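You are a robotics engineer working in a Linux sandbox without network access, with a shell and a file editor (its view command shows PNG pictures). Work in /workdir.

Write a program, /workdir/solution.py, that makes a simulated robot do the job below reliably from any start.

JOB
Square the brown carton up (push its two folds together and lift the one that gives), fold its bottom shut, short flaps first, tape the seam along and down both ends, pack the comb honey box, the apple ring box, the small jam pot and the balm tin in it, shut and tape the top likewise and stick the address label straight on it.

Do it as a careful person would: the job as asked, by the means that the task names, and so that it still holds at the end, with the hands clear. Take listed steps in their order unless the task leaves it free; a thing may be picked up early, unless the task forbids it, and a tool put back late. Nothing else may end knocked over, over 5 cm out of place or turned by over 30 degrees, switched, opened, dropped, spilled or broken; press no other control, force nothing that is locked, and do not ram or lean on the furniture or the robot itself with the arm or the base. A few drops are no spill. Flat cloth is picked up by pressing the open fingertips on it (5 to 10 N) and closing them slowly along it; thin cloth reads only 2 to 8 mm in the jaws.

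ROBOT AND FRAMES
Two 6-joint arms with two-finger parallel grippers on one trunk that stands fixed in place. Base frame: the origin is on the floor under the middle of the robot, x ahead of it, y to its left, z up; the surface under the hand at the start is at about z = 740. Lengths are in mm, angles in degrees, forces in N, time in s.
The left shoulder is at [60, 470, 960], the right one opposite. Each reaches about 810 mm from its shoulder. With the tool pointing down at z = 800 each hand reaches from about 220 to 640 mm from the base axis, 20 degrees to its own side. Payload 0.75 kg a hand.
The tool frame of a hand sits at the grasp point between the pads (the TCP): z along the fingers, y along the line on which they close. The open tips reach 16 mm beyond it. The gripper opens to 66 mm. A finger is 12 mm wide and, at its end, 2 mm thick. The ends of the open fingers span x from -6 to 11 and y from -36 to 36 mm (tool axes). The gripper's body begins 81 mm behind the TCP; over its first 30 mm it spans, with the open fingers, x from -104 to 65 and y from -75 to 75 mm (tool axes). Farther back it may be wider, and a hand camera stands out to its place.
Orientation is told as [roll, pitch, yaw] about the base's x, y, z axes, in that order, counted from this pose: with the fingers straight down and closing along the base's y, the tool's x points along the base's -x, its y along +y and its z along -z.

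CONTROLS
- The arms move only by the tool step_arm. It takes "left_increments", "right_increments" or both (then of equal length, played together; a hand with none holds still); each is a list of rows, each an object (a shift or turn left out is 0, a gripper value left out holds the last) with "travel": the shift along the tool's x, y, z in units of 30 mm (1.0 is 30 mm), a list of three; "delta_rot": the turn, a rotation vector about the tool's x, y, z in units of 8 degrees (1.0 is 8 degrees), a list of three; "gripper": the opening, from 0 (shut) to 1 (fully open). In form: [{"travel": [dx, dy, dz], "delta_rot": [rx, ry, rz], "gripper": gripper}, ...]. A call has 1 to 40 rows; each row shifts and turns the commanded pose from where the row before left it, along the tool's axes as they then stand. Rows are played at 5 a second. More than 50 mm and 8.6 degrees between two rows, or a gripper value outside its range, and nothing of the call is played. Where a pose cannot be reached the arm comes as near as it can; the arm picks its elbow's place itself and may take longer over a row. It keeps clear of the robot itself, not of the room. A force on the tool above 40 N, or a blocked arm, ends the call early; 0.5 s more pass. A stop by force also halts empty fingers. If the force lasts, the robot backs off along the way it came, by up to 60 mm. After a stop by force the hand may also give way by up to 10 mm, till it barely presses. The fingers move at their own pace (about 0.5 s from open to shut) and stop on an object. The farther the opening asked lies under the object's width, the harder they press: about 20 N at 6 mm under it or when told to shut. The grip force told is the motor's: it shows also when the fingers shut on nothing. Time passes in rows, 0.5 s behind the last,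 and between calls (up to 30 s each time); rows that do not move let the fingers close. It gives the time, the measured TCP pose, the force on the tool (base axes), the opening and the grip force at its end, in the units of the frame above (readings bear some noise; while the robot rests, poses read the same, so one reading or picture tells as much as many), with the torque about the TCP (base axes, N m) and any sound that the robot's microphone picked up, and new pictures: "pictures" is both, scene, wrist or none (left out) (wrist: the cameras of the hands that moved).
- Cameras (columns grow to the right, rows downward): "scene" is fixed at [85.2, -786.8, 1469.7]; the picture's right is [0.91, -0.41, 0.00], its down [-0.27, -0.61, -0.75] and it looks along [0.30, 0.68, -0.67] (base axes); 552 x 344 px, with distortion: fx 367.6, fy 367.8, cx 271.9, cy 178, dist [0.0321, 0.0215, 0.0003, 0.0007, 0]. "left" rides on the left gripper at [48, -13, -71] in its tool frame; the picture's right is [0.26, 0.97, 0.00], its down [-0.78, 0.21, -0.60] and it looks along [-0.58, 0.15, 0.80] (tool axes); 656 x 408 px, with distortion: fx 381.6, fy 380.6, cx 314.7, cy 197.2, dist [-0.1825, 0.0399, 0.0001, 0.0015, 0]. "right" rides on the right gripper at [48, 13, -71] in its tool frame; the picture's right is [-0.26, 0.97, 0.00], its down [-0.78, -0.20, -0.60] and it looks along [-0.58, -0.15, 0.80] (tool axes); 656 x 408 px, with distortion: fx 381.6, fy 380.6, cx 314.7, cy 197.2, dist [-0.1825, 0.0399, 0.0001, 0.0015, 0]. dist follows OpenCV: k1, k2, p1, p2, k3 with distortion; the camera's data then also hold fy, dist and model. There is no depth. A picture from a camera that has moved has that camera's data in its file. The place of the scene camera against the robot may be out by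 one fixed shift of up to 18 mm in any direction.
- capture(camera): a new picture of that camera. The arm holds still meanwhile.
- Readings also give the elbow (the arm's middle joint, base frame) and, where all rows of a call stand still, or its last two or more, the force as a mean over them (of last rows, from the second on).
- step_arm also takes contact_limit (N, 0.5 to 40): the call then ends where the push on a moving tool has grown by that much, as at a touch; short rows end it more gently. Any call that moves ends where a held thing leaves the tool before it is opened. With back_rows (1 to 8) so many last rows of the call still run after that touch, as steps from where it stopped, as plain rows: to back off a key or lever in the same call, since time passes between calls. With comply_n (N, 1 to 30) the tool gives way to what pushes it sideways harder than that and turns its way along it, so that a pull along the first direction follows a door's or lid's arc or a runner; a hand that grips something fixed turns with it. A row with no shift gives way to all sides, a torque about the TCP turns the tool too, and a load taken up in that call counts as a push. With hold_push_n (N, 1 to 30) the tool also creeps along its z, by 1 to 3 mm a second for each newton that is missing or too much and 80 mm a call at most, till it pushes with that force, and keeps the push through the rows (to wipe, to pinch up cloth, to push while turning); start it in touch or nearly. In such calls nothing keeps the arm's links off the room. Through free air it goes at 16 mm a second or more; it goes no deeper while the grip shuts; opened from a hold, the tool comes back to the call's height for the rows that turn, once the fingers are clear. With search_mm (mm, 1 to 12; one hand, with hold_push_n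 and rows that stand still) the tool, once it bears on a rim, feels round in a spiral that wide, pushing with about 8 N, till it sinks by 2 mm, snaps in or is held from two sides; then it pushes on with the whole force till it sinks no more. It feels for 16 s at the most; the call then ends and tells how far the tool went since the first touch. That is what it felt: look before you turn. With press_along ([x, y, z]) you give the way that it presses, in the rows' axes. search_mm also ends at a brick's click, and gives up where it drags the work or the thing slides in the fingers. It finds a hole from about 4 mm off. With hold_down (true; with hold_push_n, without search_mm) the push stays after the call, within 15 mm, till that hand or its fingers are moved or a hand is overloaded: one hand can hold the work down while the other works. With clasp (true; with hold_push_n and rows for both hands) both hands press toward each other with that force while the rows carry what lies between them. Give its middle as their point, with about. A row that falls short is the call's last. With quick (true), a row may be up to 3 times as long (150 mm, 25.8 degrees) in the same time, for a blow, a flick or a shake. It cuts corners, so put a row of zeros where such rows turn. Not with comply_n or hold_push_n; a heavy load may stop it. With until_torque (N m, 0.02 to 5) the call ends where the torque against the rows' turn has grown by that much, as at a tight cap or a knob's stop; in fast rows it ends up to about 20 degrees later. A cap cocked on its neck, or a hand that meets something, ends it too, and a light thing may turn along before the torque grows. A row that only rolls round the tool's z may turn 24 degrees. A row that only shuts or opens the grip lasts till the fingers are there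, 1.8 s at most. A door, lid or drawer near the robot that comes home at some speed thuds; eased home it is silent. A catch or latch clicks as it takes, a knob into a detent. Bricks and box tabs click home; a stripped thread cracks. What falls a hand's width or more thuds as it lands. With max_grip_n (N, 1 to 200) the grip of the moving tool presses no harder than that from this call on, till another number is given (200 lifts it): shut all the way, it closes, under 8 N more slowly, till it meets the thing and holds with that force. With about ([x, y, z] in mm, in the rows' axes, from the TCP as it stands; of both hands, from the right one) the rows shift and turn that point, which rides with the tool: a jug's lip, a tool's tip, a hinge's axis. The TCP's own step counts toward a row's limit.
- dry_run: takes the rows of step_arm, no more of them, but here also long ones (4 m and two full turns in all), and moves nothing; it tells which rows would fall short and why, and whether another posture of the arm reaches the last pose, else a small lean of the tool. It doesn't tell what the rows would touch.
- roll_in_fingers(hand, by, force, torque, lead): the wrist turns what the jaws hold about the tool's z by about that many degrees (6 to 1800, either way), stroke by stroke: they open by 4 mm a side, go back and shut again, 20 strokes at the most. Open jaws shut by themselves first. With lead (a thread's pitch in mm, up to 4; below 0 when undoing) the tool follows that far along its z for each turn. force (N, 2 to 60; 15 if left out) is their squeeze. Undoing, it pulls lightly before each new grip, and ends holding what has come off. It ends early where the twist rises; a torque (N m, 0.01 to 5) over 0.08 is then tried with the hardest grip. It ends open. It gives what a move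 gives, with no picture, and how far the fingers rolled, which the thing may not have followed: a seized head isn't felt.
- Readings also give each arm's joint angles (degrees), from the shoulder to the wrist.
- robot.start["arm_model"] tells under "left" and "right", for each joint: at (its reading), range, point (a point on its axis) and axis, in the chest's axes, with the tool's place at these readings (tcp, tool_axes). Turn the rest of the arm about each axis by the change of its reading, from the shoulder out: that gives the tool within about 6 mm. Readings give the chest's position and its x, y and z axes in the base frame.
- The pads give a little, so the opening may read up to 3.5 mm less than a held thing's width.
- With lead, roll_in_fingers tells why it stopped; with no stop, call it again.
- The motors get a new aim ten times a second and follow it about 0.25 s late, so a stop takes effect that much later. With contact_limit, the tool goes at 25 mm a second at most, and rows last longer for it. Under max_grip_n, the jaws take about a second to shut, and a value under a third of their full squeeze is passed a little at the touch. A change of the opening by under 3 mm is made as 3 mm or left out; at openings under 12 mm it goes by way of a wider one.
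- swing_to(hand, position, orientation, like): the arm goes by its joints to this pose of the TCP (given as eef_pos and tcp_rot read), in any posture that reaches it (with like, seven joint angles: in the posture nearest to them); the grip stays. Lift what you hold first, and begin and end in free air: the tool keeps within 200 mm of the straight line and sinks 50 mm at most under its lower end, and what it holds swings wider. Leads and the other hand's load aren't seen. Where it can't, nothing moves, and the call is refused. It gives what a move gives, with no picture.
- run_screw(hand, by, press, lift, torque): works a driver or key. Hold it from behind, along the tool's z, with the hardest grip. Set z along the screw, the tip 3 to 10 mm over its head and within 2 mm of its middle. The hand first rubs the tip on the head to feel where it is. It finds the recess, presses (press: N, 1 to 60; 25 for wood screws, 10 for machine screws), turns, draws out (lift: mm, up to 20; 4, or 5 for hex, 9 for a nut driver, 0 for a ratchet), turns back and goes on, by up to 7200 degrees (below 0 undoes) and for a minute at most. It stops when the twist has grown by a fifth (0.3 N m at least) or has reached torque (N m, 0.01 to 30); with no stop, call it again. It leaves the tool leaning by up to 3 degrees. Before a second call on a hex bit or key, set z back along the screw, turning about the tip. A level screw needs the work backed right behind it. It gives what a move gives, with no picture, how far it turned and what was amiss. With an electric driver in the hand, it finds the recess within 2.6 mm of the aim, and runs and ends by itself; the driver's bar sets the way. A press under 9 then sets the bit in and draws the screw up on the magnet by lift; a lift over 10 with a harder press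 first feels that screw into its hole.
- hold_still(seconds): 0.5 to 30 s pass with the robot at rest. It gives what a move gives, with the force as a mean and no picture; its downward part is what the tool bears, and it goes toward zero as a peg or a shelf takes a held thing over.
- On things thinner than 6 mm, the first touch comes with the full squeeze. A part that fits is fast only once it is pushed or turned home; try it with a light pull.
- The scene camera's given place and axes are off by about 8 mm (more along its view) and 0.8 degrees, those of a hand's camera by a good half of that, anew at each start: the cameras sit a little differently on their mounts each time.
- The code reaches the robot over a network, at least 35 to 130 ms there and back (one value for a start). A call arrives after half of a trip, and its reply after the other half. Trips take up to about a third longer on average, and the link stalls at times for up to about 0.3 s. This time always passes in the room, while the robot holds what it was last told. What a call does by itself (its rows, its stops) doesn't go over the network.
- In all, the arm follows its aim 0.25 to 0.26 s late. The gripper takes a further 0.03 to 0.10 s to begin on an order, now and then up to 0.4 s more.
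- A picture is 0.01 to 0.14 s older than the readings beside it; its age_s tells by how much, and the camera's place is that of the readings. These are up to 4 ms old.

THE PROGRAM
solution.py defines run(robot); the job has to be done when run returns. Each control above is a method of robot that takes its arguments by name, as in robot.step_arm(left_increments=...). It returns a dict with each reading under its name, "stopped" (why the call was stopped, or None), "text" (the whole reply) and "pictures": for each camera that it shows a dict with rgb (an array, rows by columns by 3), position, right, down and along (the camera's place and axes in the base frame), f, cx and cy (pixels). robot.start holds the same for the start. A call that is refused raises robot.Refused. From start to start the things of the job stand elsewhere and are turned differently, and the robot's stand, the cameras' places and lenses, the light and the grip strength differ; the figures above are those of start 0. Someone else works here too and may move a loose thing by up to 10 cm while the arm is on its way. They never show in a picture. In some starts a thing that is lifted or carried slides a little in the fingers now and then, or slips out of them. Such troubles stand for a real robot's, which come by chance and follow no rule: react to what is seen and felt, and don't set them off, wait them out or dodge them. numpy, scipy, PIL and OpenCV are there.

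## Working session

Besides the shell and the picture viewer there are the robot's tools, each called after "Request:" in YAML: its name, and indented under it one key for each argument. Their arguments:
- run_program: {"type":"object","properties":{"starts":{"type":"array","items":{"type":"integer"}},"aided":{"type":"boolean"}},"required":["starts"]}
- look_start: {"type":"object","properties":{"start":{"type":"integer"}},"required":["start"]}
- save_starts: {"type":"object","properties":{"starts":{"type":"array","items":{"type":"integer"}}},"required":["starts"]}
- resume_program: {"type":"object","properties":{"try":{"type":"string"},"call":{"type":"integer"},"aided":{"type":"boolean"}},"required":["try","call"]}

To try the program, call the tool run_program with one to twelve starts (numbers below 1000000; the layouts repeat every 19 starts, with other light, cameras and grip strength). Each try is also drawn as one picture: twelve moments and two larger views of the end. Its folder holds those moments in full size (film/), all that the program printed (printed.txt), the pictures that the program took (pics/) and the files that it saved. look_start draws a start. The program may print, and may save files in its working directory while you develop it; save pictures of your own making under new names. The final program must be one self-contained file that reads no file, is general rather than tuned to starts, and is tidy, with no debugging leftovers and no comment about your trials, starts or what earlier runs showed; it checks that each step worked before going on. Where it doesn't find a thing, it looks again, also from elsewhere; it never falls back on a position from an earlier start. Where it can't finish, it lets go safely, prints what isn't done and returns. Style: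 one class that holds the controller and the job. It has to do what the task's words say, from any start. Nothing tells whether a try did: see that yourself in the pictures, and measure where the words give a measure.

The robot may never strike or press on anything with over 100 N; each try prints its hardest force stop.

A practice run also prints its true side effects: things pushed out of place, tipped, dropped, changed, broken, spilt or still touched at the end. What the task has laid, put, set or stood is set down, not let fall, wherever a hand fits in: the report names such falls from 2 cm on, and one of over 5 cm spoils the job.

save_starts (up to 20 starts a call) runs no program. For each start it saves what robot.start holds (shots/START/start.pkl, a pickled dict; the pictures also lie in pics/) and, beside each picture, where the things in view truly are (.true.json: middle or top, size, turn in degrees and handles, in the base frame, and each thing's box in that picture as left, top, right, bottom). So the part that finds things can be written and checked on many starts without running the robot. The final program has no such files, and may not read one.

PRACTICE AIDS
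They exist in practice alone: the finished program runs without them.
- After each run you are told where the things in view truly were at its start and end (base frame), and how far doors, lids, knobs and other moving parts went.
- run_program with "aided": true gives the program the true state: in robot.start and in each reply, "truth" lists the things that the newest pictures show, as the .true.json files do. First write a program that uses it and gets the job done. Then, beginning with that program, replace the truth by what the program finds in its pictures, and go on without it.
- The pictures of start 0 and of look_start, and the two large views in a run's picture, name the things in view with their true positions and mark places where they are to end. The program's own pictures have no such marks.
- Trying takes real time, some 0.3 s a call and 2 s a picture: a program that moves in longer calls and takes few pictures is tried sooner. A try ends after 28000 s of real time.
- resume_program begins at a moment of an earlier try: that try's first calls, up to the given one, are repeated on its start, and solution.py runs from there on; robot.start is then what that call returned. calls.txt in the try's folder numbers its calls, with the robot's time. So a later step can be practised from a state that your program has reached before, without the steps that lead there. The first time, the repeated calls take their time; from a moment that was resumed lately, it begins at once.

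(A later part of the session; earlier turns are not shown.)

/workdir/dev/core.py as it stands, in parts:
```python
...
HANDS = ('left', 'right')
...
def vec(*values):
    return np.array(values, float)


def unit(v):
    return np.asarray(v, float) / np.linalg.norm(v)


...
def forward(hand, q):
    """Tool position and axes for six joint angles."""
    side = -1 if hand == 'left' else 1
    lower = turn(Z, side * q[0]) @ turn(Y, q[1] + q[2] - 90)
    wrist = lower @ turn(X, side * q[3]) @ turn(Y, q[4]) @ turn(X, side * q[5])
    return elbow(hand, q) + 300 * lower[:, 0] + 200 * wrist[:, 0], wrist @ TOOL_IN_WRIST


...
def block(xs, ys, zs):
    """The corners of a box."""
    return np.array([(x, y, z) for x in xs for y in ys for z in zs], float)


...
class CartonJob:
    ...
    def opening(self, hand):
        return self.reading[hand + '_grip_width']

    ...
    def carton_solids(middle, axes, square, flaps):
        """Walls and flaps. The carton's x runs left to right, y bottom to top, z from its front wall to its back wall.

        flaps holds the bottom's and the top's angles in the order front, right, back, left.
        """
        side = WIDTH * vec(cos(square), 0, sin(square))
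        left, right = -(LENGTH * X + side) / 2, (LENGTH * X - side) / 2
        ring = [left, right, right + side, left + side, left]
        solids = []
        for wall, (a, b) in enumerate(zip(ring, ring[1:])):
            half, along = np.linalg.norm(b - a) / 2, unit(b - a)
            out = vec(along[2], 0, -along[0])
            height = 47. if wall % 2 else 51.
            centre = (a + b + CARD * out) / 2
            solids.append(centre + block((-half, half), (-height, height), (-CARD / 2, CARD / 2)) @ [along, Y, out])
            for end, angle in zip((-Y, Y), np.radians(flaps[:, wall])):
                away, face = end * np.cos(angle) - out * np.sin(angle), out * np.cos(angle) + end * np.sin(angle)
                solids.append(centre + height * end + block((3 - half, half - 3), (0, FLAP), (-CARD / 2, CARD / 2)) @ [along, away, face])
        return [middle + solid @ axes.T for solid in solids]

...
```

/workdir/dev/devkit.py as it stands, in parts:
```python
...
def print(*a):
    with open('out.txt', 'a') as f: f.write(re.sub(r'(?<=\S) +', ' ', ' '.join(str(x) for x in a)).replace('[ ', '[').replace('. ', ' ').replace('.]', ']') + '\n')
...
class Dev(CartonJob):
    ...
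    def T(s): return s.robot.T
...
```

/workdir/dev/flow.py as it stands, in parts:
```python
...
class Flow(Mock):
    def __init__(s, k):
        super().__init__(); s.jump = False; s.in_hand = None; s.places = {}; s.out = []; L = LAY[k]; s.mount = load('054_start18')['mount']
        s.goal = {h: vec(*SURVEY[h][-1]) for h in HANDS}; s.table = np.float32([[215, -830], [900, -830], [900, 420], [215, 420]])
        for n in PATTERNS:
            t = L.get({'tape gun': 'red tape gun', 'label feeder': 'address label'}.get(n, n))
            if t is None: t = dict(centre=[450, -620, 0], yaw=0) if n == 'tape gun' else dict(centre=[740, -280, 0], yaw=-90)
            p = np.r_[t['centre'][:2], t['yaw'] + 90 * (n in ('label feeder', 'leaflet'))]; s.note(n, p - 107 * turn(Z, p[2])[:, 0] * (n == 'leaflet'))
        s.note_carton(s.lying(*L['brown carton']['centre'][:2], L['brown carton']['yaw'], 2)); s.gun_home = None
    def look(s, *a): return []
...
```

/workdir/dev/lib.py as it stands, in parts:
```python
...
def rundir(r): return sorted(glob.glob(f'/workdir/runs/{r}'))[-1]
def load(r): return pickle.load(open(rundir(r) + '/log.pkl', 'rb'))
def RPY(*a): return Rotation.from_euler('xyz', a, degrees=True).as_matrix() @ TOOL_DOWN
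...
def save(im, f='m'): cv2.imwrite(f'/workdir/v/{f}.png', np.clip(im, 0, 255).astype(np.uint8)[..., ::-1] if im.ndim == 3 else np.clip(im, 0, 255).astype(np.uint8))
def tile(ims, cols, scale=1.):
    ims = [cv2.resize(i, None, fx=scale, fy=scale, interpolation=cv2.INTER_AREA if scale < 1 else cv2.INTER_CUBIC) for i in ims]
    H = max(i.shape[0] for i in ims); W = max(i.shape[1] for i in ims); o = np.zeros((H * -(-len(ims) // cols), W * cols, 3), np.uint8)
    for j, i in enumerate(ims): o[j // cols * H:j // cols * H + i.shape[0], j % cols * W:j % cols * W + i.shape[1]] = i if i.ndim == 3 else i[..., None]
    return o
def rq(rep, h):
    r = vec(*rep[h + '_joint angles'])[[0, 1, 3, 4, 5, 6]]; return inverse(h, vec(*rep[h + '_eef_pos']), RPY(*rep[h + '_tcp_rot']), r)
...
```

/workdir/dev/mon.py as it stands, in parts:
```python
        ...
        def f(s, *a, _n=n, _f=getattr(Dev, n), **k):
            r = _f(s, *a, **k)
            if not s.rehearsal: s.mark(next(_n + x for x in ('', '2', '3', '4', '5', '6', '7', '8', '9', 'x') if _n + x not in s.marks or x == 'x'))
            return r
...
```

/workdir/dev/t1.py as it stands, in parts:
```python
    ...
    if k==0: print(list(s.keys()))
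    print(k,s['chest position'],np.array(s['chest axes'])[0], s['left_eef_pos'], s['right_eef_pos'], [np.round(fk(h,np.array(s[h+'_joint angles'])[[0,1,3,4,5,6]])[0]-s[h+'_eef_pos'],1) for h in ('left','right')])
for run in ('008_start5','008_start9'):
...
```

```bash
cd /workdir/dev; for k in 20 26 27 29 33 35; do echo "-- $k"; grep -v "^  File\|^    " ../runs/059_start$k/out.txt | awk '/== open_up/{print; exit} {print}' | cut -c1-110 | grep -v "^flat\|lay_gun\|find"; done; cat > t55.py <<'EOF'
from lib import *
d = sys.argv[1]; D = load(d); off = D['offset']
for x in D['log']:
    if int(sys.argv[2]) <= x['n'] <= int(sys.argv[3]) and 'left_eef_pos' in x['rep']:
        r = x['rep']; o = f"{x['n']} "
        for h in HANDS:
            p, R = forward(h, rq(r, h) + off[h]); e = p + R @ vec(8, 0, 17); o += f"{h[0]} {e[1]:.1f} {e[2] - 740:.1f}"
            if 'goal' in x: p, R = forward(h, x['goal'][h] + off[h]); e = p + R @ vec(8, 0, 17); o += f" ({e[1]:.1f} {e[2] - 740:.1f})"
            o += f" F{np.round(r[h + '_ft_force']).astype(int)} "
        print(o)
EOF
python3 t55.py 059_start19 19 36
```

```text
-- 20
  table, span [0 -2 413 394] F [4 -12 1] [15 -1 -3]
#53 carton [441 -275] y-55 sq2 126/301 380/389 370/376
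  table, span [-0 -3 412 393] F [1 -7 -2] [14 -1 -2]
#80 carton [444 -279] y-55 sq3 134/314 374/385 369/384
  #80 drag carton [0 30 0] -15
#95 carton [442 -256] y-58 sq2 316/328
  open_carton room 5 [-30, 0, 0, 0, 0]
  table, span [-1 -2 409 390] F [5 -12 2] [13 -1 -3]
#121 carton [445 -262] y-58 sq2 142/301 371/376 368/375
  open_carton room 4 [-30, 0, 0, 0, 0]
  #121 drag carton [30 30 0] -14
#136 carton [470 -235] y-60 sq2 328/340
  table, span [-1 -3 407 390] F [6 -10 2] [14 1 -3]
#162 carton [474 -241] y-60 sq2 142/315 357/373 362/375 [1 1 0 9] true[0 0 0 0 0 0 0 0]
  table, span [3 -3 419 405] F [1 -1 2] [14 -5 -3]
#188 carton [426 -217] y-67 sq48 293/311 289/309 107/353
  table, span [-1 -2 384 324] F [-3 8 6] [6 1 -2]
#212 carton [422 -246] y-66 sq69 251/287 248/289 68/350
== open_up #212 542s cpu67
-- 26
  open_carton room 5 [-30, -20, 0, 0, 0]
  #25 drag carton [-30 30 0] 6
#40 carton [446 -204] y-99 sq2 266/292
  table, span [-2 -2 417 398] F [9 -4 5] [0 -0 -6]
#66 carton [448 -203] y-98 sq3 76/296 317/363 316/367
  table, span [-2 -1 417 396] F [6 -2 5] [-0 -0 -6]
#89 carton [449 -203] y-98 sq3 74/239 322/362 321/368
  table, span [-2 -2 415 397] F [11 -6 4] [2 -0 -5]
#116 carton [450 -202] y-98 sq3 72/296 321/365 319/361
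  table, span [-2 -2 405 394] F [-5 5 3] [1 -1 -6]
#142 carton [449 -205] y-96 sq3 81/320 317/360 311/355
  table, span [-3 -2 419 406] F [9 -2 7] [0 -6 -5]
#165 carton [446 -200] y-94 sq52 203/254 204/258 75/361
== open_up #165 442s cpu54
-- 27
  table, span [-1 -2 411 394] F [6 -9 2] [9 -0 -3]
#53 carton [396 -252] y-71 sq2 88/304 343/390 343/392
  table, span [-1 -2 417 417] F [1 3 8] [9 -15 -1]
#78 carton [391 -253] y-73 sq2 51/330 333/384 334/386
  table, span [0 -2 417 393] F [4 -2 3] [8 -1 -4]
#104 carton [391 -256] y-73 sq2 56/330 335/393 342/396
  table, span [-0 -2 407 392] F [6 -8 2] [8 -0 -4]
#128 carton [392 -261] y-73 sq2 59/343 346/403 346/402
  table, span [-1 -2 418 404] F [-0 4 5] [10 -6 -3]
#154 carton [398 -260] y-70 sq60 248/317 236/308 66/370
== open_up #154 394s cpu50
-- 29
  table, span [1 -2 420 407] F [4 1 6] [-2 -6 -5]
#49 carton [412 -208] y-100 sq69 237/267 95/277 63/301
== open_up #49 157s cpu30
-- 33
  open_carton room 0 [15, 0, 0, 0, 0]
  #25 drag carton [60 60 0] -11
#41 carton [416 -239] y-73 sq2 302/319
  table, span [-3 -1 419 396] F [3 -1 2] [7 -0 -5]
#64 carton [415 -242] y-74 sq2 96/295 321/327 322/329
  table, span [-2 -1 420 407] F [-0 5 5] [10 -5 -4]
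#90 carton [431 -252] y-72 sq72 256/281 116/249 94/329
== open_up #90 260s cpu41
-- 35
  open_carton room -7 [0, 0, 0, 0, 0]
  #14 drag carton [-30 0 0] -20
#30 carton [320 -244] y-69 sq2 190/287 [8 -3 0 3] true[0 0 0 0 0 0 0 0]
  open_carton room -34 [-30, 0, 0, 20, 0]
  #41 drag carton [0 -30 0] -16
#58 carton [325 -269] y-82 sq2 197/288
  table, span [-2 -1 417 404] F [4 -1 7] [3 -6 -6]
#82 carton [343 -286] y-84 sq65 198/250 65/237 62/298
== open_up #82 242s cpu45
19 l -58.9 25.9 (-59.7 27.7) F[  6 -11  -4] r -495.2 28.4 (-494.5 28.0) F[ 0 -1  4] 
20 l -58.8 26.9 (-59.7 27.7) F[  9 -11  -5] r -495.1 28.1 (-494.5 28.0) F[2 0 4] 
21 l -58.9 27.6 (-59.7 27.7) F[  7 -10  -5] r -495.0 28.0 (-494.5 28.0) F[ 0 -1  3] 
22 l -59.6 11.9 (-60.7 12.7) F[-6  8  3] r -493.1 13.9 (-494.5 13.0) F[ 2 -1  4] 
23 l -60.2 9.3 (-60.7 10.2) F[-6 10  4] r -492.8 10.9 (-494.5 10.5) F[-1 -1  4] 
24 l -60.8 7.0 (-60.7 7.7) F[-7  9  4] r -492.6 8.4 (-494.5 8.0) F[0 1 3] 
25 l -61.3 4.7 (-60.7 5.2) F[-6 10  3] r -492.4 5.7 (-494.5 5.5) F[-2  1  4] 
26 l -61.6 3.0 (-60.7 2.7) F[-6  8  4] r -492.4 3.0 (-494.5 3.0) F[-3  1  5] 
27 l -63.4 3.0 (-60.7 0.2) F[-4  6  5] r -492.7 2.1 (-494.5 0.5) F[-3  1 12] 
28 l -63.6 2.9 (-60.7 0.2) F[-3  7  4] r -492.8 2.0 (-494.5 -2.0) F[-9  1 18] 
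29 l -64.1 2.8 (-62.7 0.3) F[-6 11  6] r -493.7 7.2 (-493.7 8.7) F[ 6 -3 -6] 
30 l -64.5 2.8 (-62.7 0.3) F[-6 10  5] r -493.2 8.4 (-493.7 8.7) F[ 4 -1 -8] 
31 l -64.6 2.8 (-62.7 0.3) F[-6 10  6] r -493.2 8.5 (-493.7 8.7) F[ 4 -2 -7] 
32 l -64.8 3.1 (-62.7 0.3) F[-5  9  5] r -493.1 8.7 (-493.7 8.7) F[ 4 -1 -7] 
33 l -71.3 2.8 (-75.6 -1.7) F[-9 25 12] r -482.5 9.0 (-471.7 8.7) F[  7 -16  -5] 
34 l -75.4 2.8 (-74.1 -1.7) F[ 5 -3  2] r -451.3 88.8 (-451.5 88.6) F[ 1 -1 -6] 
35 l -74.7 3.6 (-72.7 -1.7) F[ 3 -4 -3] r -282.5 162.6 (-283.0 161.9) F[-6 -4 -1] 
36 l -51.5 26.9 (-50.7 28.3) F[  8 -12  -4] r -297.7 211.9 (-298.0 211.9) F[ 0  0 -5] 
```

```bash
cd /workdir/dev; cat > t56.py <<'EOF'
from lib import *
for d in sorted(glob.glob('/workdir/runs/05[5789]_*')):
    try: D = pickle.load(open(d + '/log.pkl', 'rb'))
    except Exception: continue
    L = [x for x in D['log']]; off = D['offset']
    def ed(x, h, goal=False):
        p, R = forward(h, (x['goal'][h] if goal else rq(x['rep'], h)) + off[h]); c = p + block((-2, 8), vec(-1, 1) * (x['rep'][h + '_grip_width'] / 2 + 2), [17]) @ R.T
        return p + R @ vec(8, 0, 17), c[:, 2].min(), R
    for i, x in enumerate(L[:-3]):
        y = L[i + 1]
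        if 'tracks' not in y or 'tracks' not in x or len(y['tracks']) < 2 or len(x['tracks']) < 2: continue
        a, b = ed(x, 'right', 1)[0], ed(y, 'right', 1)[0]; l = ed(y, 'left', 1)[0]
        if l[2] < 752 and a[2] < 757 and 60 < b[2] - a[2] < 95 and np.linalg.norm(a - l) > 370:
            u = unit((a - l) * (1, 1, 0)); w = L[i - 1]; nxt = next((z for z in L[i + 2:] if z['T']['brown carton']['_n'] > y['n']), L[-1]); T = nxt['T']
            W = max((T[k]['_n'], 180 - T[k]['now'] if k == 'back wall' else T[k]['now']) for k in T if k.endswith(' wall'))[1]
            el, ml, Rl = ed(x, 'left'); er, mr, Rr = ed(x, 'right'); F = lambda z, h: vec(*z['rep'][h + '_ft_force'])
            low = min(ed(z, 'right')[1] for z in L[i - 8:i] if 'right_eef_pos' in z['rep'])
            print(d[14:17], d[23:].ljust(2), f"{x['n']:3d} {'OPEN' if W > 20 else '    '} L e{el[2] - 740:4.1f} low{ml - 740:4.1f} g{x['rep']['left_grip_width']:2.0f} R e{er[2] - 740:4.1f} tab{low - 740:4.1f} d{er[2] - low:4.1f} g{x['rep']['right_grip_width']:2.0f} lean{np.degrees(np.arcsin(-Rr[:, 2] @ u)):.1f} roll{np.degrees(np.arcsin(Rr[2, 1])):4.1f} span{(er - el) @ u:5.0f} Fr{(F(x, 'right') - F(w, 'right')) @ u:3.0f} Fl{(F(x, 'left') - F(w, 'left')) @ u:4.0f} yaw{np.degrees(np.arctan2(u[1], u[0])):.0f}")
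EOF
python3 t56.py
```

```text
055 13  36      L e 2.8 low-0.4 g50 R e 3.6 tab 0.4 d 3.2 g50 lean2.8 roll 0.1 span  412 Fr -1 Fl   1 yaw-90
058 11  35 OPEN L e 0.4 low-2.8 g30 R e 8.1 tab-1.5 d 9.6 g30 lean18.3 roll 0.2 span  410 Fr 13 Fl -17 yaw-93
058 16  27      L e-1.0 low-1.3 g 0 R e 4.9 tab-1.2 d 6.1 g15 lean24.4 roll-0.9 span  425 Fr 13 Fl -13 yaw-63
058 16  47      L e-1.0 low-1.4 g 0 R e 6.4 tab-1.2 d 7.6 g15 lean24.2 roll-0.9 span  425 Fr 19 Fl -15 yaw-62
058 16  65      L e-1.1 low-1.5 g 0 R e 8.0 tab-1.3 d 9.3 g15 lean24.1 roll-0.9 span  425 Fr  7 Fl  -9 yaw-62
058 16  84      L e-1.0 low-1.4 g 0 R e12.9 tab-1.3 d14.1 g22 lean23.9 roll-0.7 span  425 Fr  9 Fl -11 yaw-63
058 16 104      L e-1.0 low-1.3 g 0 R e 3.3 tab-1.1 d 4.4 g22 lean24.7 roll-0.8 span  425 Fr 11 Fl -10 yaw-64
058 16 123      L e-0.7 low-1.1 g 0 R e 9.8 tab-1.4 d11.2 g30 lean25.1 roll-0.7 span  420 Fr  6 Fl  -7 yaw-66
058 7   46 OPEN L e 2.3 low-1.8 g 0 R e11.0 tab-1.3 d12.4 g30 lean18.6 roll 0.7 span  410 Fr 11 Fl  -9 yaw-96
058 8   49      L e 4.1 low-0.1 g 0 R e13.2 tab-1.6 d14.8 g 0 lean23.3 roll-7.3 span  402 Fr  2 Fl -10 yaw-73
058 8   77      L e 3.9 low-0.3 g 0 R e12.0 tab-1.7 d13.7 g15 lean18.1 roll 0.4 span  404 Fr  6 Fl -12 yaw-78
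058 8   97      L e 3.7 low-0.4 g 0 R e13.1 tab-2.0 d15.1 g30 lean18.5 roll 0.2 span  401 Fr 12 Fl -10 yaw-78
058 8  114      L e 4.1 low-0.1 g 0 R e13.8 tab-1.7 d15.5 g30 lean18.6 roll 0.1 span  399 Fr  1 Fl  -5 yaw-77
058 8  134 OPEN L e 4.0 low-0.2 g 0 R e 8.9 tab-1.9 d10.7 g30 lean17.8 roll 0.7 span  409 Fr 14 Fl -14 yaw-77
059 19  33      L e 2.8 low-1.2 g 0 R e 9.0 tab-1.4 d10.4 g22 lean18.1 roll 0.9 span  411 Fr 15 Fl -16 yaw-91
059 19  60      L e 2.8 low-1.3 g 0 R e 9.5 tab-1.3 d10.9 g30 lean18.1 roll 1.1 span  411 Fr 13 Fl -16 yaw-90
059 19  86      L e 6.9 low 2.5 g 0 R e 9.8 tab-1.3 d11.2 g30 lean18.4 roll 1.2 span  408 Fr 16 Fl -16 yaw-91
059 19 113      L e 6.3 low 1.9 g 0 R e11.1 tab-1.6 d12.7 g30 lean18.2 roll 1.2 span  408 Fr 15 Fl -16 yaw-91
059 19 139      L e10.6 low 6.1 g 0 R e 8.0 tab-1.3 d 9.3 g30 lean18.8 roll 0.5 span  396 Fr  4 Fl  -6 yaw-92
059 19 165      L e 2.8 low-1.4 g 0 R e14.8 tab-1.3 d16.0 g30 lean18.9 roll 0.8 span  399 Fr  3 Fl  -6 yaw-92
059 20  46      L e 3.1 low-0.3 g22 R e12.6 tab-2.5 d15.1 g30 lean18.2 roll 1.0 span  403 Fr 11 Fl -11 yaw-53
059 20  73      L e 3.2 low-0.1 g22 R e12.7 tab-2.8 d15.5 g22 lean18.2 roll 0.9 span  403 Fr 22 Fl -11 yaw-55
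059 20 114      L e 3.9 low-0.3 g 0 R e12.9 tab-2.4 d15.3 g30 lean18.5 roll 0.6 span  400 Fr 12 Fl  -9 yaw-58
059 20 155      L e 3.9 low-0.6 g 0 R e12.8 tab-2.6 d15.4 g22 lean18.7 roll 0.8 span  399 Fr 14 Fl  -8 yaw-62
059 20 181 OPEN L e 3.9 low-0.4 g 0 R e 6.0 tab-2.5 d 8.5 g14 lean17.9 roll 0.8 span  410 Fr 16 Fl -18 yaw-64
059 22  52      L e 3.9 low-0.3 g 0 R e 9.6 tab-1.7 d11.3 g30 lean16.9 roll 1.4 span  413 Fr 21 Fl -23 yaw-90
059 22  78      L e 3.7 low-0.4 g 0 R e10.3 tab-1.6 d11.9 g30 lean17.1 roll 1.5 span  413 Fr 22 Fl -22 yaw-86
059 22 122      L e 3.4 low-0.7 g 0 R e14.2 tab-1.6 d15.9 g 0 lean22.8 roll-7.0 span  403 Fr  8 Fl -16 yaw-87
059 22 146      L e 3.8 low-0.5 g 0 R e15.0 tab-1.9 d16.9 g 0 lean23.2 roll-7.4 span  397 Fr  6 Fl  -8 yaw-84
059 22 172      L e 3.5 low-0.7 g 0 R e13.0 tab-1.8 d14.8 g 0 lean22.6 roll-6.6 span  406 Fr 10 Fl -15 yaw-84
059 22 196      L e 3.8 low-0.4 g 0 R e14.0 tab-1.7 d15.8 g30 lean18.7 roll-0.3 span  395 Fr  3 Fl  -1 yaw-83
059 26  59      L e 2.0 low-2.1 g 0 R e11.6 tab-1.5 d13.0 g30 lean18.6 roll 0.8 span  408 Fr  7 Fl  -9 yaw-94
059 26  82      L e 2.2 low-1.9 g 0 R e11.8 tab-1.4 d13.1 g30 lean18.3 roll 0.7 span  408 Fr  8 Fl -11 yaw-94
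059 26 109      L e 2.3 low-1.9 g 0 R e12.1 tab-1.5 d13.6 g30 lean18.6 roll 0.1 span  406 Fr  7 Fl  -9 yaw-93
059 26 135      L e 2.5 low-1.8 g 0 R e12.8 tab-1.3 d14.1 g30 lean18.6 roll 0.2 span  397 Fr  1 Fl  -1 yaw-93
059 26 158 OPEN L e 2.1 low-2.1 g 0 R e 7.0 tab-1.5 d 8.5 g30 lean18.4 roll 0.8 span  410 Fr  9 Fl  -8 yaw-91
059 27  46      L e 3.8 low-0.3 g 0 R e13.1 tab-1.9 d14.9 g30 lean18.5 roll 0.7 span  401 Fr  8 Fl -10 yaw-71
059 27  71      L e 3.8 low-0.4 g 0 R e10.3 tab-2.2 d12.5 g30 lean17.9 roll 1.0 span  408 Fr 11 Fl -17 yaw-71
059 27  97      L e 3.7 low-0.5 g 0 R e 9.8 tab-2.0 d11.8 g30 lean18.2 roll 0.3 span  409 Fr 11 Fl -18 yaw-72
059 27 121      L e 3.8 low-0.4 g 0 R e14.0 tab-2.1 d16.1 g22 lean18.6 roll 0.5 span  398 Fr  3 Fl  -4 yaw-71
059 27 147 OPEN L e 3.7 low-0.5 g 0 R e 8.0 tab-1.9 d 9.8 g23 lean18.1 roll 0.4 span  409 Fr 15 Fl -14 yaw-70
059 29  42 OPEN L e 1.9 low-1.4 g14 R e 7.1 tab-2.0 d 9.1 g30 lean18.5 roll 0.1 span  410 Fr 10 Fl -12 yaw-92
059 33  57      L e 0.6 low-2.6 g22 R e10.5 tab-1.1 d11.6 g30 lean18.1 roll 0.7 span  410 Fr  9 Fl -17 yaw-75
059 33  83 OPEN L e 0.7 low-2.6 g22 R e 8.0 tab-1.2 d 9.2 g30 lean18.3 roll 0.5 span  410 Fr  8 Fl -12 yaw-76
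059 34  50      L e 2.2 low-2.0 g 0 R e 8.6 tab-1.6 d10.2 g30 lean17.6 roll 1.1 span  411 Fr 17 Fl -19 yaw-90
059 34  76 OPEN L e 1.9 low-2.2 g 0 R e 8.2 tab-2.0 d10.2 g30 lean18.2 roll 0.9 span  411 Fr 16 Fl -17 yaw-88
059 35  75 OPEN L e 1.6 low-1.7 g30 R e 8.9 tab-1.2 d10.0 g30 lean18.3 roll 0.8 span  408 Fr 10 Fl -17 yaw-82
```

```bash
cd /workdir/dev; for k in 20 29 35 33; do echo "-- $k"; grep -v "^  File\|^    " ../runs/059_start$k/out.txt | awk '/== open_up/{p=1} p' | cut -c1-150; done
```

```text
-- 20
== open_up #212 542s cpu67
#225 carton [380 -215] y-70 sq98 188/237
#228 carton [367 -189] y-69 sq89 172/221
#234 carton [371 -196] y-69 sq83 280/331
== square_carton #234 605s cpu69
#242 carton [372 -196] y-70 sq88 270/329 [-1 48 -2 47] true[-2 49 -2 48 1 0 0 0]
  shut_flaps room 5 [-27, 0]
== shut_flaps #263 682s cpu72
#265 carton [373 -197] y-71 sq89 221/301
  #267 find tape gun 0.50 [516 -574 -165] err [58 36 0]
  gun in hand [5 -0 -1] [-88 -17 3] g 21.7 
== take_gun #273 703s cpu74
  lags -1,3,2 15,3,5 10,-1,0 8,10,18 -3,0,-1 -12,-1,-3 -16,10,17 -14,8,17 -3,1,-5 -5,1,2
  gun in hand [9 -1 1] [-85 -16 -1] g 21.9 
#302 carton [372 -190] y-72 sq90 273/315
  tape 29 30 31 31 31 32 32 32 32 31 31 32 18 - 4 1
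#306 carton [372 -191] y-72 sq90 169/222
  #308 find tape gun 0.49 [525 -574 -162] err [56 37 3]
  gun in hand [12 -0 -3] [-81 -17 1] g 21.7 
== take_gun2 #314 826s cpu80
  lags -4,2,2 14,3,4 10,-0,-0 12,12,20 -3,-0,-1 -16,-1,-2 -18,8,20 -15,8,20 -2,-0,-1 -2,0,2
  gun in hand [10 -0 0] [-84 -16 -1] g 21.8 
#342 carton [369 -188] y-71 sq90 267/309
  tape 29 29 31 31 31 32 32 32 32 31 31 32 - - -2 -2
#346 carton [368 -188] y-71 sq90 145/216
  #348 find tape gun 0.49 [505 -556 -118] err [34 54 47]
  gun in hand [16 0 -27] [-69 -17 11] g 21.7 
== take_gun3 #354 948s cpu86
  lags -1,1,1 12,2,4 9,0,-1 5,10,16 32,17,35 14,11,27 19,16,43 20,16,41 -3,-0,-2 -4,-1,1
  gun in hand [32 -1 -4] [-62 -16 9] g 21.6 
#385 carton [374 -184] y-70 sq90 261/305
  tape 29 30 31 32 32 32 32 32 31 31 31 32 17 16 -3 -3
#389 carton [373 -184] y-70 sq90 138/216
Traceback (most recent call last):
RuntimeError: the tape does not stick

-- 29
== open_up #49 157s cpu30
#62 carton [386 -222] y-69 sq102 229/250
#65 carton [368 -191] y-69 sq95 217/244
#71 carton [370 -192] y-70 sq89 279/310
== square_carton #71 219s cpu32
#79 carton [369 -191] y-70 sq89 243/302 [0 47 1 47] true[0 47 0 47 1 0 0 0]
  shut_flaps room 5 [-27, 0]
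== shut_flaps #97 295s cpu35
#99 carton [371 -193] y-70 sq90 172/264
  #101 find tape gun 0.46 [439 -606 -165] err [67 29 9]
  gun in hand [-3 2 -4] [-97 -15 1] g 21.8 
== take_gun #107 318s cpu38
  lags -4,2,3 17,2,5 12,-2,-2 5,7,13 -3,-1,-2 -6,-1,-9 -4,-1,-5 -3,0,-4 -3,-0,-5 -5,2,0
  gun in hand [1 0 -3] [-91 -17 1] g 21.8 
#136 carton [371 -228] y-62 sq90 268/365 [90 90 90 90] true[52 87 52 87 1 0 2 0]
  tape -2 -2 2 1 5 5 -4 -2 4 5 4 4 1 0 - -
#142 carton [376 -234] y-62 sq90 155/340 336/701 [90 90 90 90] true[52 88 61 88 1 0 0 0]
  #144 find tape gun 0.44 [442 -607 -164] err [65 30 10]
  gun in hand [-2 2 -4] [-95 -15 2] g 21.8 
== take_gun2 #150 448s cpu45
  start_tape room -inf [8]
Traceback (most recent call last):
RuntimeError: there is no room to start tape

-- 35
== open_up #82 242s cpu45
#95 carton [394 -238] y-69 sq111 155/195 err[-1 -4 0 0 0]
#98 carton [357 -172] y-71 sq91 168/258 [-1 -16 0 2] true[1 0 1 1 0 0 0 0]
#104 carton [364 -183] y-68 sq82 236/346 [2 -23 2 2] true[1 0 1 1 0 0 0 0]
== square_carton #104 306s cpu47
#109 carton [365 -182] y-67 sq80 165/234 [-5 -23 6 3] true[0 0 1 1 0 0 0 0]
#112 carton [372 -203] y-69 sq82 172/226 [-3 -16 4 3] true[-1 0 1 1 0 0 0 0]
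#117 carton [369 -205] y-69 sq83 220/311
#125 carton [369 -204] y-69 sq90 227/290 [-1 49 -1 49] true[-2 49 -2 48 1 0 0 0]
  shut_flaps room 6 [-27, 0]
== shut_flaps #148 409s cpu51
#150 carton [366 -206] y-70 sq90 148/240
  #152 find tape gun 0.51 [547 -610 -153] err [63 47 11]
  gun in hand [2 -2 1] [-91 -19 0] g 21.4 
== take_gun #158 431s cpu54
  lags -1,2,0 13,3,5 9,-2,-0 5,5,11 -2,-2,-1 -14,-2,-7 -12,5,5 -5,5,9 -2,0,-4 -3,1,-0
  gun in hand [6 -1 10] [-89 -12 6] g 21.8 
#188 carton [389 -204] y-60 sq90 294/346
  tape 0 0 32 31 32 31 32 32 30 30 31 32 11 10 - -
#192 carton [388 -205] y-60 sq90 139/248
  #194 find tape gun 0.52 [552 -614 -150] err [62 46 17]
  #196 not there: tape gun
== take_gun2 #196 554s cpu62
  #198 find tape gun 0.51 [556 -617 -157] err [66 43 10]
  gun in hand [3 -2 -0] [-91 -19 -0] g 21.4 
== take_gun3 #206 576s cpu65
  start_tape room -inf [8]
Traceback (most recent call last):
RuntimeError: there is no room to start tape

-- 33
== open_up #90 260s cpu41
#103 carton [383 -218] y-69 sq95 184/225
#106 carton [369 -192] y-69 sq87 191/237
#112 carton [370 -193] y-69 sq85 268/321
== square_carton #112 322s cpu43
#120 carton [370 -195] y-69 sq90 289/329 [-1 49 -2 47] true[-2 48 -2 48 1 0 0 0]
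  shut_flaps room 5 [-27, 0]
== shut_flaps #141 402s cpu46
#143 carton [371 -194] y-68 sq90 167/265
  #145 find tape gun 0.49 [429 -618 -140] err [53 43 34]
  gun in hand [-2 -1 -2] [-96 -17 2] g 21.7 
== take_gun #151 424s cpu49
  lags -1,2,2 18,1,5 12,-1,-0 5,6,12 -2,-0,-2 -11,-1,-5 -12,9,9 -11,6,9 -2,-1,-4 -2,0,1
  gun in hand [1 2 -1] [-92 -12 -1] g 21.8 
#179 carton [370 -190] y-68 sq89 349/389
  tape 29 29 30 30 30 31 32 31 31 31 31 32 22 21 - -
== shut_and_tape_bottom #179 519s cpu51
#184 carton [389 -189] y-72 sq89 335/376
== lay_down #184 540s cpu56
== lay_down2 #193 570s cpu57
#196 carton [410 -216] y-81 sq91 320/367 [2 0 1 -1] true[90 90 90 90 0 0 1 0]
#205 carton [378 -208] y-69 sq91 147/183
#210 carton [377 -207] y-69 sq91 297/329
== turn_carton_over #210 620s cpu59
  #231 stowed comb honey box True [-49 30 53] tilt 0
== pack_good #231 666s cpu60
  #231 carry apple ring box 10 ('left', (295, 30, 40), (0, 0, -3))
  #253 find apple ring box 0.53 [296 31 39] err [-1 2 -1]
  #264 stowed apple ring box True [58 27 55] tilt 0
== pack_good2 #264 742s cpu63
  #264 carry small jam pot 10 ('left', (295, 15, 0), (345, 0, 0))
  #281 find small jam pot 0.52 [296 16 2] err [-1 2 0]
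  #286 find small jam pot 0.44 [296 15 2] err [-1 1 0]
  #297 stowed small jam pot True [-41 25 -32] tilt 0
== pack_good3 #297 823s cpu66
  #297 carry balm tin 10 ('left', (295, 15, 0), (345, 0, 0))
  #316 find balm tin 0.54 [295 15 -2] err [-2 1 -0]
  #320 find balm tin 0.46 [296 16 178] err [-1 2 -0]
  #331 stowed balm tin True [45 33 -30] tilt 0
== pack_good4 #331 902s cpu69
#334 carton [377 -208] y-69 sq91 297/316
== pack_goods #334 908s cpu69
  crease_short_flaps room 5 [-17, 0]
#342 carton [376 -206] y-70 sq92 313/350 [1 50 0 43] true[1 49 0 43 90 90 90 90]
== shut_flaps2 #360 983s cpu72
#362 carton [370 -201] y-70 sq92 181/228
  #364 find tape gun 0.50 [448 -638 -173] err [67 28 1]
  gun in hand [0 -1 -3] [-93 -17 1] g 21.7 
== take_gun2 #372 1008s cpu74
  end_tape room 6 [44]
  lags -1,2,0 15,3,3 12,-0,-1 7,9,11 -1,0,-2 -12,-2,-7 -12,1,-1 -11,9,13 -1,-0,-3 -2,1,-1
  gun in hand [5 1 0] [-89 -13 -2] g 21.7 
#399 carton [370 -203] y-70 sq92 409/432
  tape 28 29 30 31 31 31 31 31 32 32 32 35 21 23 6 -
== shut_and_tape_top #399 1096s cpu78
== put_gun_back #412 1123s cpu82
== take_label #421 1152s cpu83
  lay_label room 1 [0, 55, 0]
#437 carton [370 -201] y-70 sq92 366/418
  label [0.9 -1 ] true [-2 -53 46] -1.2519898662256566 0
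== label_carton #437 1214s cpu85
```

```bash
cd /workdir/dev; for k in 26 27; do echo "-- $k"; grep -v "^  File\|^    " ../runs/059_start$k/out.txt | awk '/== open_up/{p=1} p' | sed 's/the force on the tool passed its limit at//; s/(the readings.*//; s/stopped in//' | cut -c1-130; done
```

```text
-- 26
== open_up #165 442s cpu54
#178 carton [377 -206] y-69 sq90 154/224
#183 carton [377 -206] y-69 sq90 228/324
== square_carton #183 497s cpu55
#191 carton [376 -206] y-69 sq89 196/309 [1 49 2 49] true[1 48 1 49 0 0 0 0]
  shut_flaps room 5 [-27, 0]
== shut_flaps #211 574s cpu58
#213 carton [375 -202] y-69 sq89 124/223
  #215 find tape gun 0.48 [539 -568 -158] err [55 39 7]
  gun in hand [-1 -1 -115] [-94 -20 -114] g 0.0 
== take_gun #225 601s cpu61
  lags -2,7,8 1,3,5 1,2,5 1,4,7 0,2,8 -1,3,6 -1,3,7 -0,4,7 -1,2,7 -1,2,7
  gun in hand [512 205 49] [513 214 144] g 0.0 old
#252 683s R[444 -641 805] e[1 0 1] F[-2 1 -2] g0 STOP  row 3 (right hand):  40 N 
#255 686s R[458 -647 805] e[2 0 2] F[-3 2 -2] g0 STOP  row 8 (right hand):  40 N 
#261 carton [383 -192] y-72 sq89 255/378 [90 90 90 90] true[52 88 52 88 1 0 1 0]
  tape -2 3 5 8 6 10 8 -8 8 8 9 8 -0 0 -0 0
#267 carton [388 -199] y-71 sq90 139/378 311/758 [90 90 90 90] true[57 88 59 88 0 0 2 0]
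  #269 find tape gun 0.47 [551 -569 -156] err [53 42 10]
  #271 not there: tape gun
== take_gun2 #271 735s cpu70
  #273 find tape gun 0.45 [531 -558 -116] err [33 53 50]
  gun in hand [2 -0 -5] [-91 -18 0] g 21.6 
== take_gun3 #281 756s cpu72
  lags -1,2,0 15,3,4 12,0,0 20,9,18 -1,-1,-3 -13,-2,-8 -12,8,16 -11,8,15 -2,1,-3 -4,1,0
  gun in hand [2 2 4] [-92 -13 -9] g 21.8 
#308 carton [375 -196] y-68 sq90 285/389
  tape 22 31 31 31 33 32 33 33 -0 0 0 -0 35 34 -1 -1
#312 carton [376 -195] y-68 sq90 157/297
  #314 find tape gun 0.46 [560 -574 -158] err [55 40 8]
  gun in hand [8 -0 -2] [-85 -18 1] g 21.6 
== take_gun4 #321 879s cpu77
  lags -1,1,2 17,3,5 10,-1,0 14,9,17 -1,-2,-3 -12,-1,-6 -13,8,16 -13,7,15 -1,-1,-5 -2,1,-0
  gun in hand [8 2 0] [-86 -13 -1] g 21.8 
#350 carton [374 -193] y-67 sq90 267/382
  tape 30 31 32 32 32 32 33 33 32 32 31 31 34 34 - -
== shut_and_tape_bottom #350 974s cpu81
#355 carton [391 -195] y-71 sq90 278/407
== lay_down #355 995s cpu85
#358 1008s L[311 -46 891] e[0 0 0] F[-4 5 -1] g56 STOP ched as far as the arm can: row 11 (row 11: the arm would meet the robot's 
== lay_down2 #367 1029s cpu86
#370 carton [409 -214] y-81 sq90 276/365 [1 0 0 0] true[88 90 89 90 0 0 0 0]
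#379 carton [375 -208] y-69 sq90 99/171
#384 carton [374 -206] y-68 sq90 193/324
== turn_carton_over #384 1078s cpu88
  #384 carry comb honey box 10 ('left', (315, 15, 20), (180, 0, -3))
  #403 find comb honey box 0.52 [316 16 21] err [1 2 2]
  #408 find comb honey box 0.53 [316 16 19] err [1 2 -0]
  #422 stowed comb honey box True [-55 32 48] tilt 2
== pack_good #422 1160s cpu91
  #422 carry apple ring box 10 ('left', (315, 15, 20), (180, 0, -3))
  #441 find apple ring box 0.51 [268 95 103] err [-44 81 84]
  #446 find apple ring box 0.50 [313 16 19] err [1 2 -0]
  #458 stowed apple ring box True [52 29 50] tilt 2
== pack_good2 #458 1238s cpu94
  #458 carry small jam pot 10 ('left', (335, 0, 45), (300, 0, 0))
  #495 stowed small jam pot True [-38 25 -34] tilt 2
== pack_good3 #495 1325s cpu96
  #495 carry balm tin 9 ('left', (315, 0, 0), (315, 12, 0))
  #529 stowed balm tin True [40 32 -30] tilt 3
== pack_good4 #529 1402s cpu99
#532 carton [378 -205] y-68 sq90 215/306
== pack_goods #532 1409s cpu99
  crease_short_flaps room 6 [-17, 0]
#540 carton [377 -204] y-69 sq90 252/340 [1 49 0 45] true[0 48 1 46 88 90 88 90]
== shut_flaps2 #561 1485s cpu101
#563 carton [375 -200] y-68 sq90 201/279
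  #565 find tape gun 0.46 [561 -570 -160] err [54 40 5]
  gun in hand [-31 -45 -117] [-125 -59 -116] g 0.0 
== take_gun5 #572 1507s cpu104
  lags 1,5,7 -1,4,4 1,4,5 1,5,6 1,3,7 -1,3,5 -0,4,6 -0,4,6 -1,2,7 -1,4,6
  gun in hand [443 273 86] [442 273 181] g 0.0 old
#597 1587s R[460 -645 808] e[1 0 1] F[-2 1 -2] g0 STOP  row 3 (right hand):  40 N 
#601 1592s R[470 -649 809] e[1 0 1] F[-3 3 -2] g0 STOP  row 9 (right hand):  40 N 
#604 1598s R[469 -650 807] e[0 0 0] F[-4 1 1] g30 STOP  row 24 (right hand):  40 N 
#609 carton [381 -196] y-70 sq90 318/435 [90 90 90 90] true[52 87 52 87 89 90 89 90]
  tape -2 3 8 11 9 7 5 3 5 7 6 6 0 0 -0 1
#613 1620s L[357 -123 904] e[0 0 0] F[-3 4 0] g22 STOP  row 13 (left hand):  40 N 
#617 carton [387 -206] y-69 sq90 190/435 385/855 [90 90 90 90] true[53 88 53 88 89 90 89 90]
  #619 find tape gun 0.51 [529 -622 -106] err [25 58 59]
  #621 find tape gun 0.92 [498 -678 13] err [-6 2 -2]
  #621 not there: tape gun
== take_gun6 #621 1639s cpu112
  #623 find tape gun 0.47 [559 -641 -161] err [55 39 4]
  gun in hand [6 -0 -2] [-87 -19 2] g 21.6 
== take_gun7 #631 1660s cpu114
  lags -1,3,3 5,2,3 1,-0,-1 36,4,5 9,6,17 0,5,15 6,13,33 7,11,32 -3,0,-2 -4,-0,0
  gun in hand [16 10 -15] [-71 -16 14] g 21.8 
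#660 carton [302 -38] y-69 sq90 217/373 [90 90 90 90] true[50 87 51 87 89 90 89 90]
  tape -4 -1 -0 -2 -1 2 6 8 -1 6 8 5 0 1 -0 -1
#664 1762s L[275 33 903] e[-1 0 -1] F[-1 2 0] g22 STOP  row 9 (left hand):  40 N 
#668 carton [309 -49] y-67 sq90 157/422 324/866 [90 90 90 90] true[53 88 54 88 89 90 89 90]
  #670 find tape gun 0.44 [544 -621 -111] err [24 55 54]
  #672 find tape gun 0.92 [515 -676 15] err [-5 0 -0]
  #672 not there: tape gun
== take_gun8 #672 1784s cpu122
  #674 find tape gun 0.47 [575 -636 -158] err [55 40 7]
  gun in hand [3 -1 -1] [-91 -18 2] g 21.6 
== take_gun9 #679 1801s cpu124
  end_tape room -inf [47]
Traceback (most recent call last):
RuntimeError: there is no room to end tape

-- 27
== open_up #154 394s cpu50
#167 carton [385 -221] y-69 sq102 201/247
#170 carton [369 -187] y-69 sq82 150/243 err[1 -1 -5 0 0]
#176 carton [369 -192] y-69 sq83 240/332
== square_carton #176 456s cpu52
#184 carton [367 -195] y-70 sq91 233/338 [0 48 -2 49] true[-2 48 -1 48 1 0 0 0]
  shut_flaps room 6 [-27, 0]
== shut_flaps #205 532s cpu54
#207 carton [366 -194] y-69 sq90 173/247
  #209 find tape gun 0.47 [431 -655 99] err [52 -23 -86]
  gun in hand [-5 1 -4] [-99 -15 -0] g 21.7 
== take_gun #215 554s cpu57
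  lags -2,1,1 14,3,6 8,-0,0 6,8,13 -1,-0,-1 -10,-1,-5 -13,7,12 -12,5,11 -1,-1,-4 -3,1,-0
  gun in hand [2 -2 1] [-92 -16 2] g 22.0 
#243 carton [365 -187] y-70 sq90 309/365
  tape 29 30 31 31 32 32 32 32 32 31 31 32 21 20 1 -
#247 carton [364 -188] y-69 sq90 217/275
  #249 find tape gun 0.48 [434 -586 -124] err [50 49 50]
  gun in hand [-1 -0 -3] [-95 -16 0] g 21.7 
== take_gun2 #257 677s cpu63
  lags -3,1,2 16,2,7 8,-1,1 9,8,15 -2,-1,-1 -10,-2,-4 -15,8,14 -13,8,14 -1,-1,-3 -2,0,2
  gun in hand [6 -2 3] [-88 -16 2] g 22.0 
#287 carton [365 -187] y-70 sq90 305/364
  tape 29 30 31 32 32 32 33 32 32 31 32 32 22 21 - -
== shut_and_tape_bottom #287 773s cpu66
#292 carton [381 -187] y-74 sq90 332/381
== lay_down #292 792s cpu69
== lay_down2 #301 822s cpu70
#304 carton [410 -212] y-82 sq90 259/329 [-1 0 1 -2] true[90 90 90 90 1 0 1 0]
#313 carton [374 -207] y-69 sq90 144/201
#318 carton [375 -206] y-69 sq91 258/325
== turn_carton_over #318 870s cpu72
  #318 carry comb honey box 6 ('left', (295, 30, 40), (180, 0, -32))
  #324 find comb honey box 0.49 [314 216 -2] err [-43 177 87]
  #326 not there: comb honey box
== pack_good #327 891s cpu75
  #327 carry comb honey box 8 ('left', (295, 30, 40), (180, 0, 12))
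  #343 find comb honey box 0.54 [291 31 40] err [-2 0 1]
  #359 stowed comb honey box True [-51 30 48] tilt 0
== pack_good2 #359 966s cpu78
  #359 carry apple ring box 10 ('left', (295, 30, 40), (180, 0, -3))
  #378 find apple ring box 0.52 [294 32 41] err [-2 0 2]
  #383 find apple ring box 0.53 [295 32 39] err [-1 0 -0]
  #395 stowed apple ring box True [62 27 48] tilt 0
== pack_good3 #395 1045s cpu81
  #395 carry small jam pot 10 ('left', (295, 15, 0), (345, 0, 0))
  #398 find small jam pot 0.74 [329 205 109] err [-6 -1 0]
  #403 find small jam pot 0.79 [330 205 107] err [-5 -1 0]
  #433 stowed small jam pot True [-44 25 -36] tilt 0
== pack_good4 #433 1132s cpu84
  #433 carry balm tin 10 ('left', (295, 15, 0), (345, 0, 0))
  #436 find balm tin 0.75 [428 208 88] err [-5 -1 -0]
  #441 find balm tin 0.77 [428 209 88] err [-5 0 -0]
  #467 stowed balm tin True [44 32 -33] tilt 0
== pack_good5 #467 1209s cpu86
#470 carton [377 -206] y-68 sq91 270/320
== pack_goods #470 1216s cpu87
  crease_short_flaps room 6 [-17, 0]
#478 carton [376 -205] y-69 sq91 292/367 [3 48 0 48] true[1 47 0 46 90 90 90 90]
== shut_flaps2 #496 1290s cpu89
#498 carton [374 -210] y-68 sq91 222/329
  #500 find tape gun 0.47 [435 -584 -124] err [49 49 50]
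  gun in hand [2 0 -4] [-91 -15 -1] g 21.7 
== take_gun3 #506 1310s cpu92
  start_tape room 6 [16]
  lags -2,2,4 13,1,5 8,-1,-1 7,7,13 -3,-2,-2 -16,-3,-2 -13,0,-1 -12,-1,-1 -3,-1,-1 -4,0,2
  gun in hand [17 -1 -1] [-77 -17 6] g 22.0 
#535 carton [378 -210] y-66 sq91 365/403
  tape 1 31 32 33 33 33 33 33 33 33 32 33 -0 0 16 -
#539 carton [377 -210] y-66 sq91 189/281
  #541 find tape gun 0.45 [441 -581 -120] err [45 51 55]
  #543 not there: tape gun
== take_gun4 #543 1428s cpu99
  #545 find tape gun 0.47 [447 -583 -125] err [51 49 50]
  gun in hand [-5 0 -4] [-97 -16 -0] g 21.7 
== take_gun5 #551 1446s cpu101
  start_tape room 3 [16]
  lags -2,1,1 12,0,4 8,-2,-0 5,9,13 -4,-1,-1 -13,-1,-5 -13,7,14 -13,7,13 -2,-2,-1 -4,-0,1
  gun in hand [5 -1 1] [-89 -17 3] g 22.0 
#579 carton [380 -210] y-66 sq91 341/403
  tape 30 31 31 33 33 33 33 33 33 32 32 33 24 24 11 -
== shut_and_tape_top #579 1538s cpu104
== put_gun_back #590 1564s cpu108
== take_label #600 1594s cpu109
#616 carton [379 -209] y-66 sq91 359/412
  label [0.9 -2 ] true [-2 -53 40] -2.5109142840406236 0
== label_carton #616 1655s cpu111
```

```bash
cd /workdir/dev; rm -f ../v/m.png; ls ../runs/059_start20/c{29,30}*_* ../runs/059_start33/c17[5-9]* ../runs/059_start33/c39[5-9]* | sed 's#.*/##' | tr '\n' ' '; python3 - <<'EOF'
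from lib import *
def last(k, n, cam): return cv2.imread(sorted(f for f in glob.glob(f'../runs/059_start{k}/c*_{cam}.png') if int(f.split('/c')[-1][:3]) <= n)[-1])[..., ::-1]
save(tile([last(20, 302, 'right'), last(20, 342, 'right'), last(33, 179, 'right'), last(33, 399, 'right'), last(27, 243, 'right'), last(27, 287, 'right')], 3, .75))
EOF
```

```text
c292_right.png c292_scene.png c300_left.png c301_right.png c302_scene.png c305_right.png c306_left.png c306_scene.png c308_right.png c177_left.png c178_right.png c179_scene.png c397_left.png c398_right.png c399_scene.png 
```

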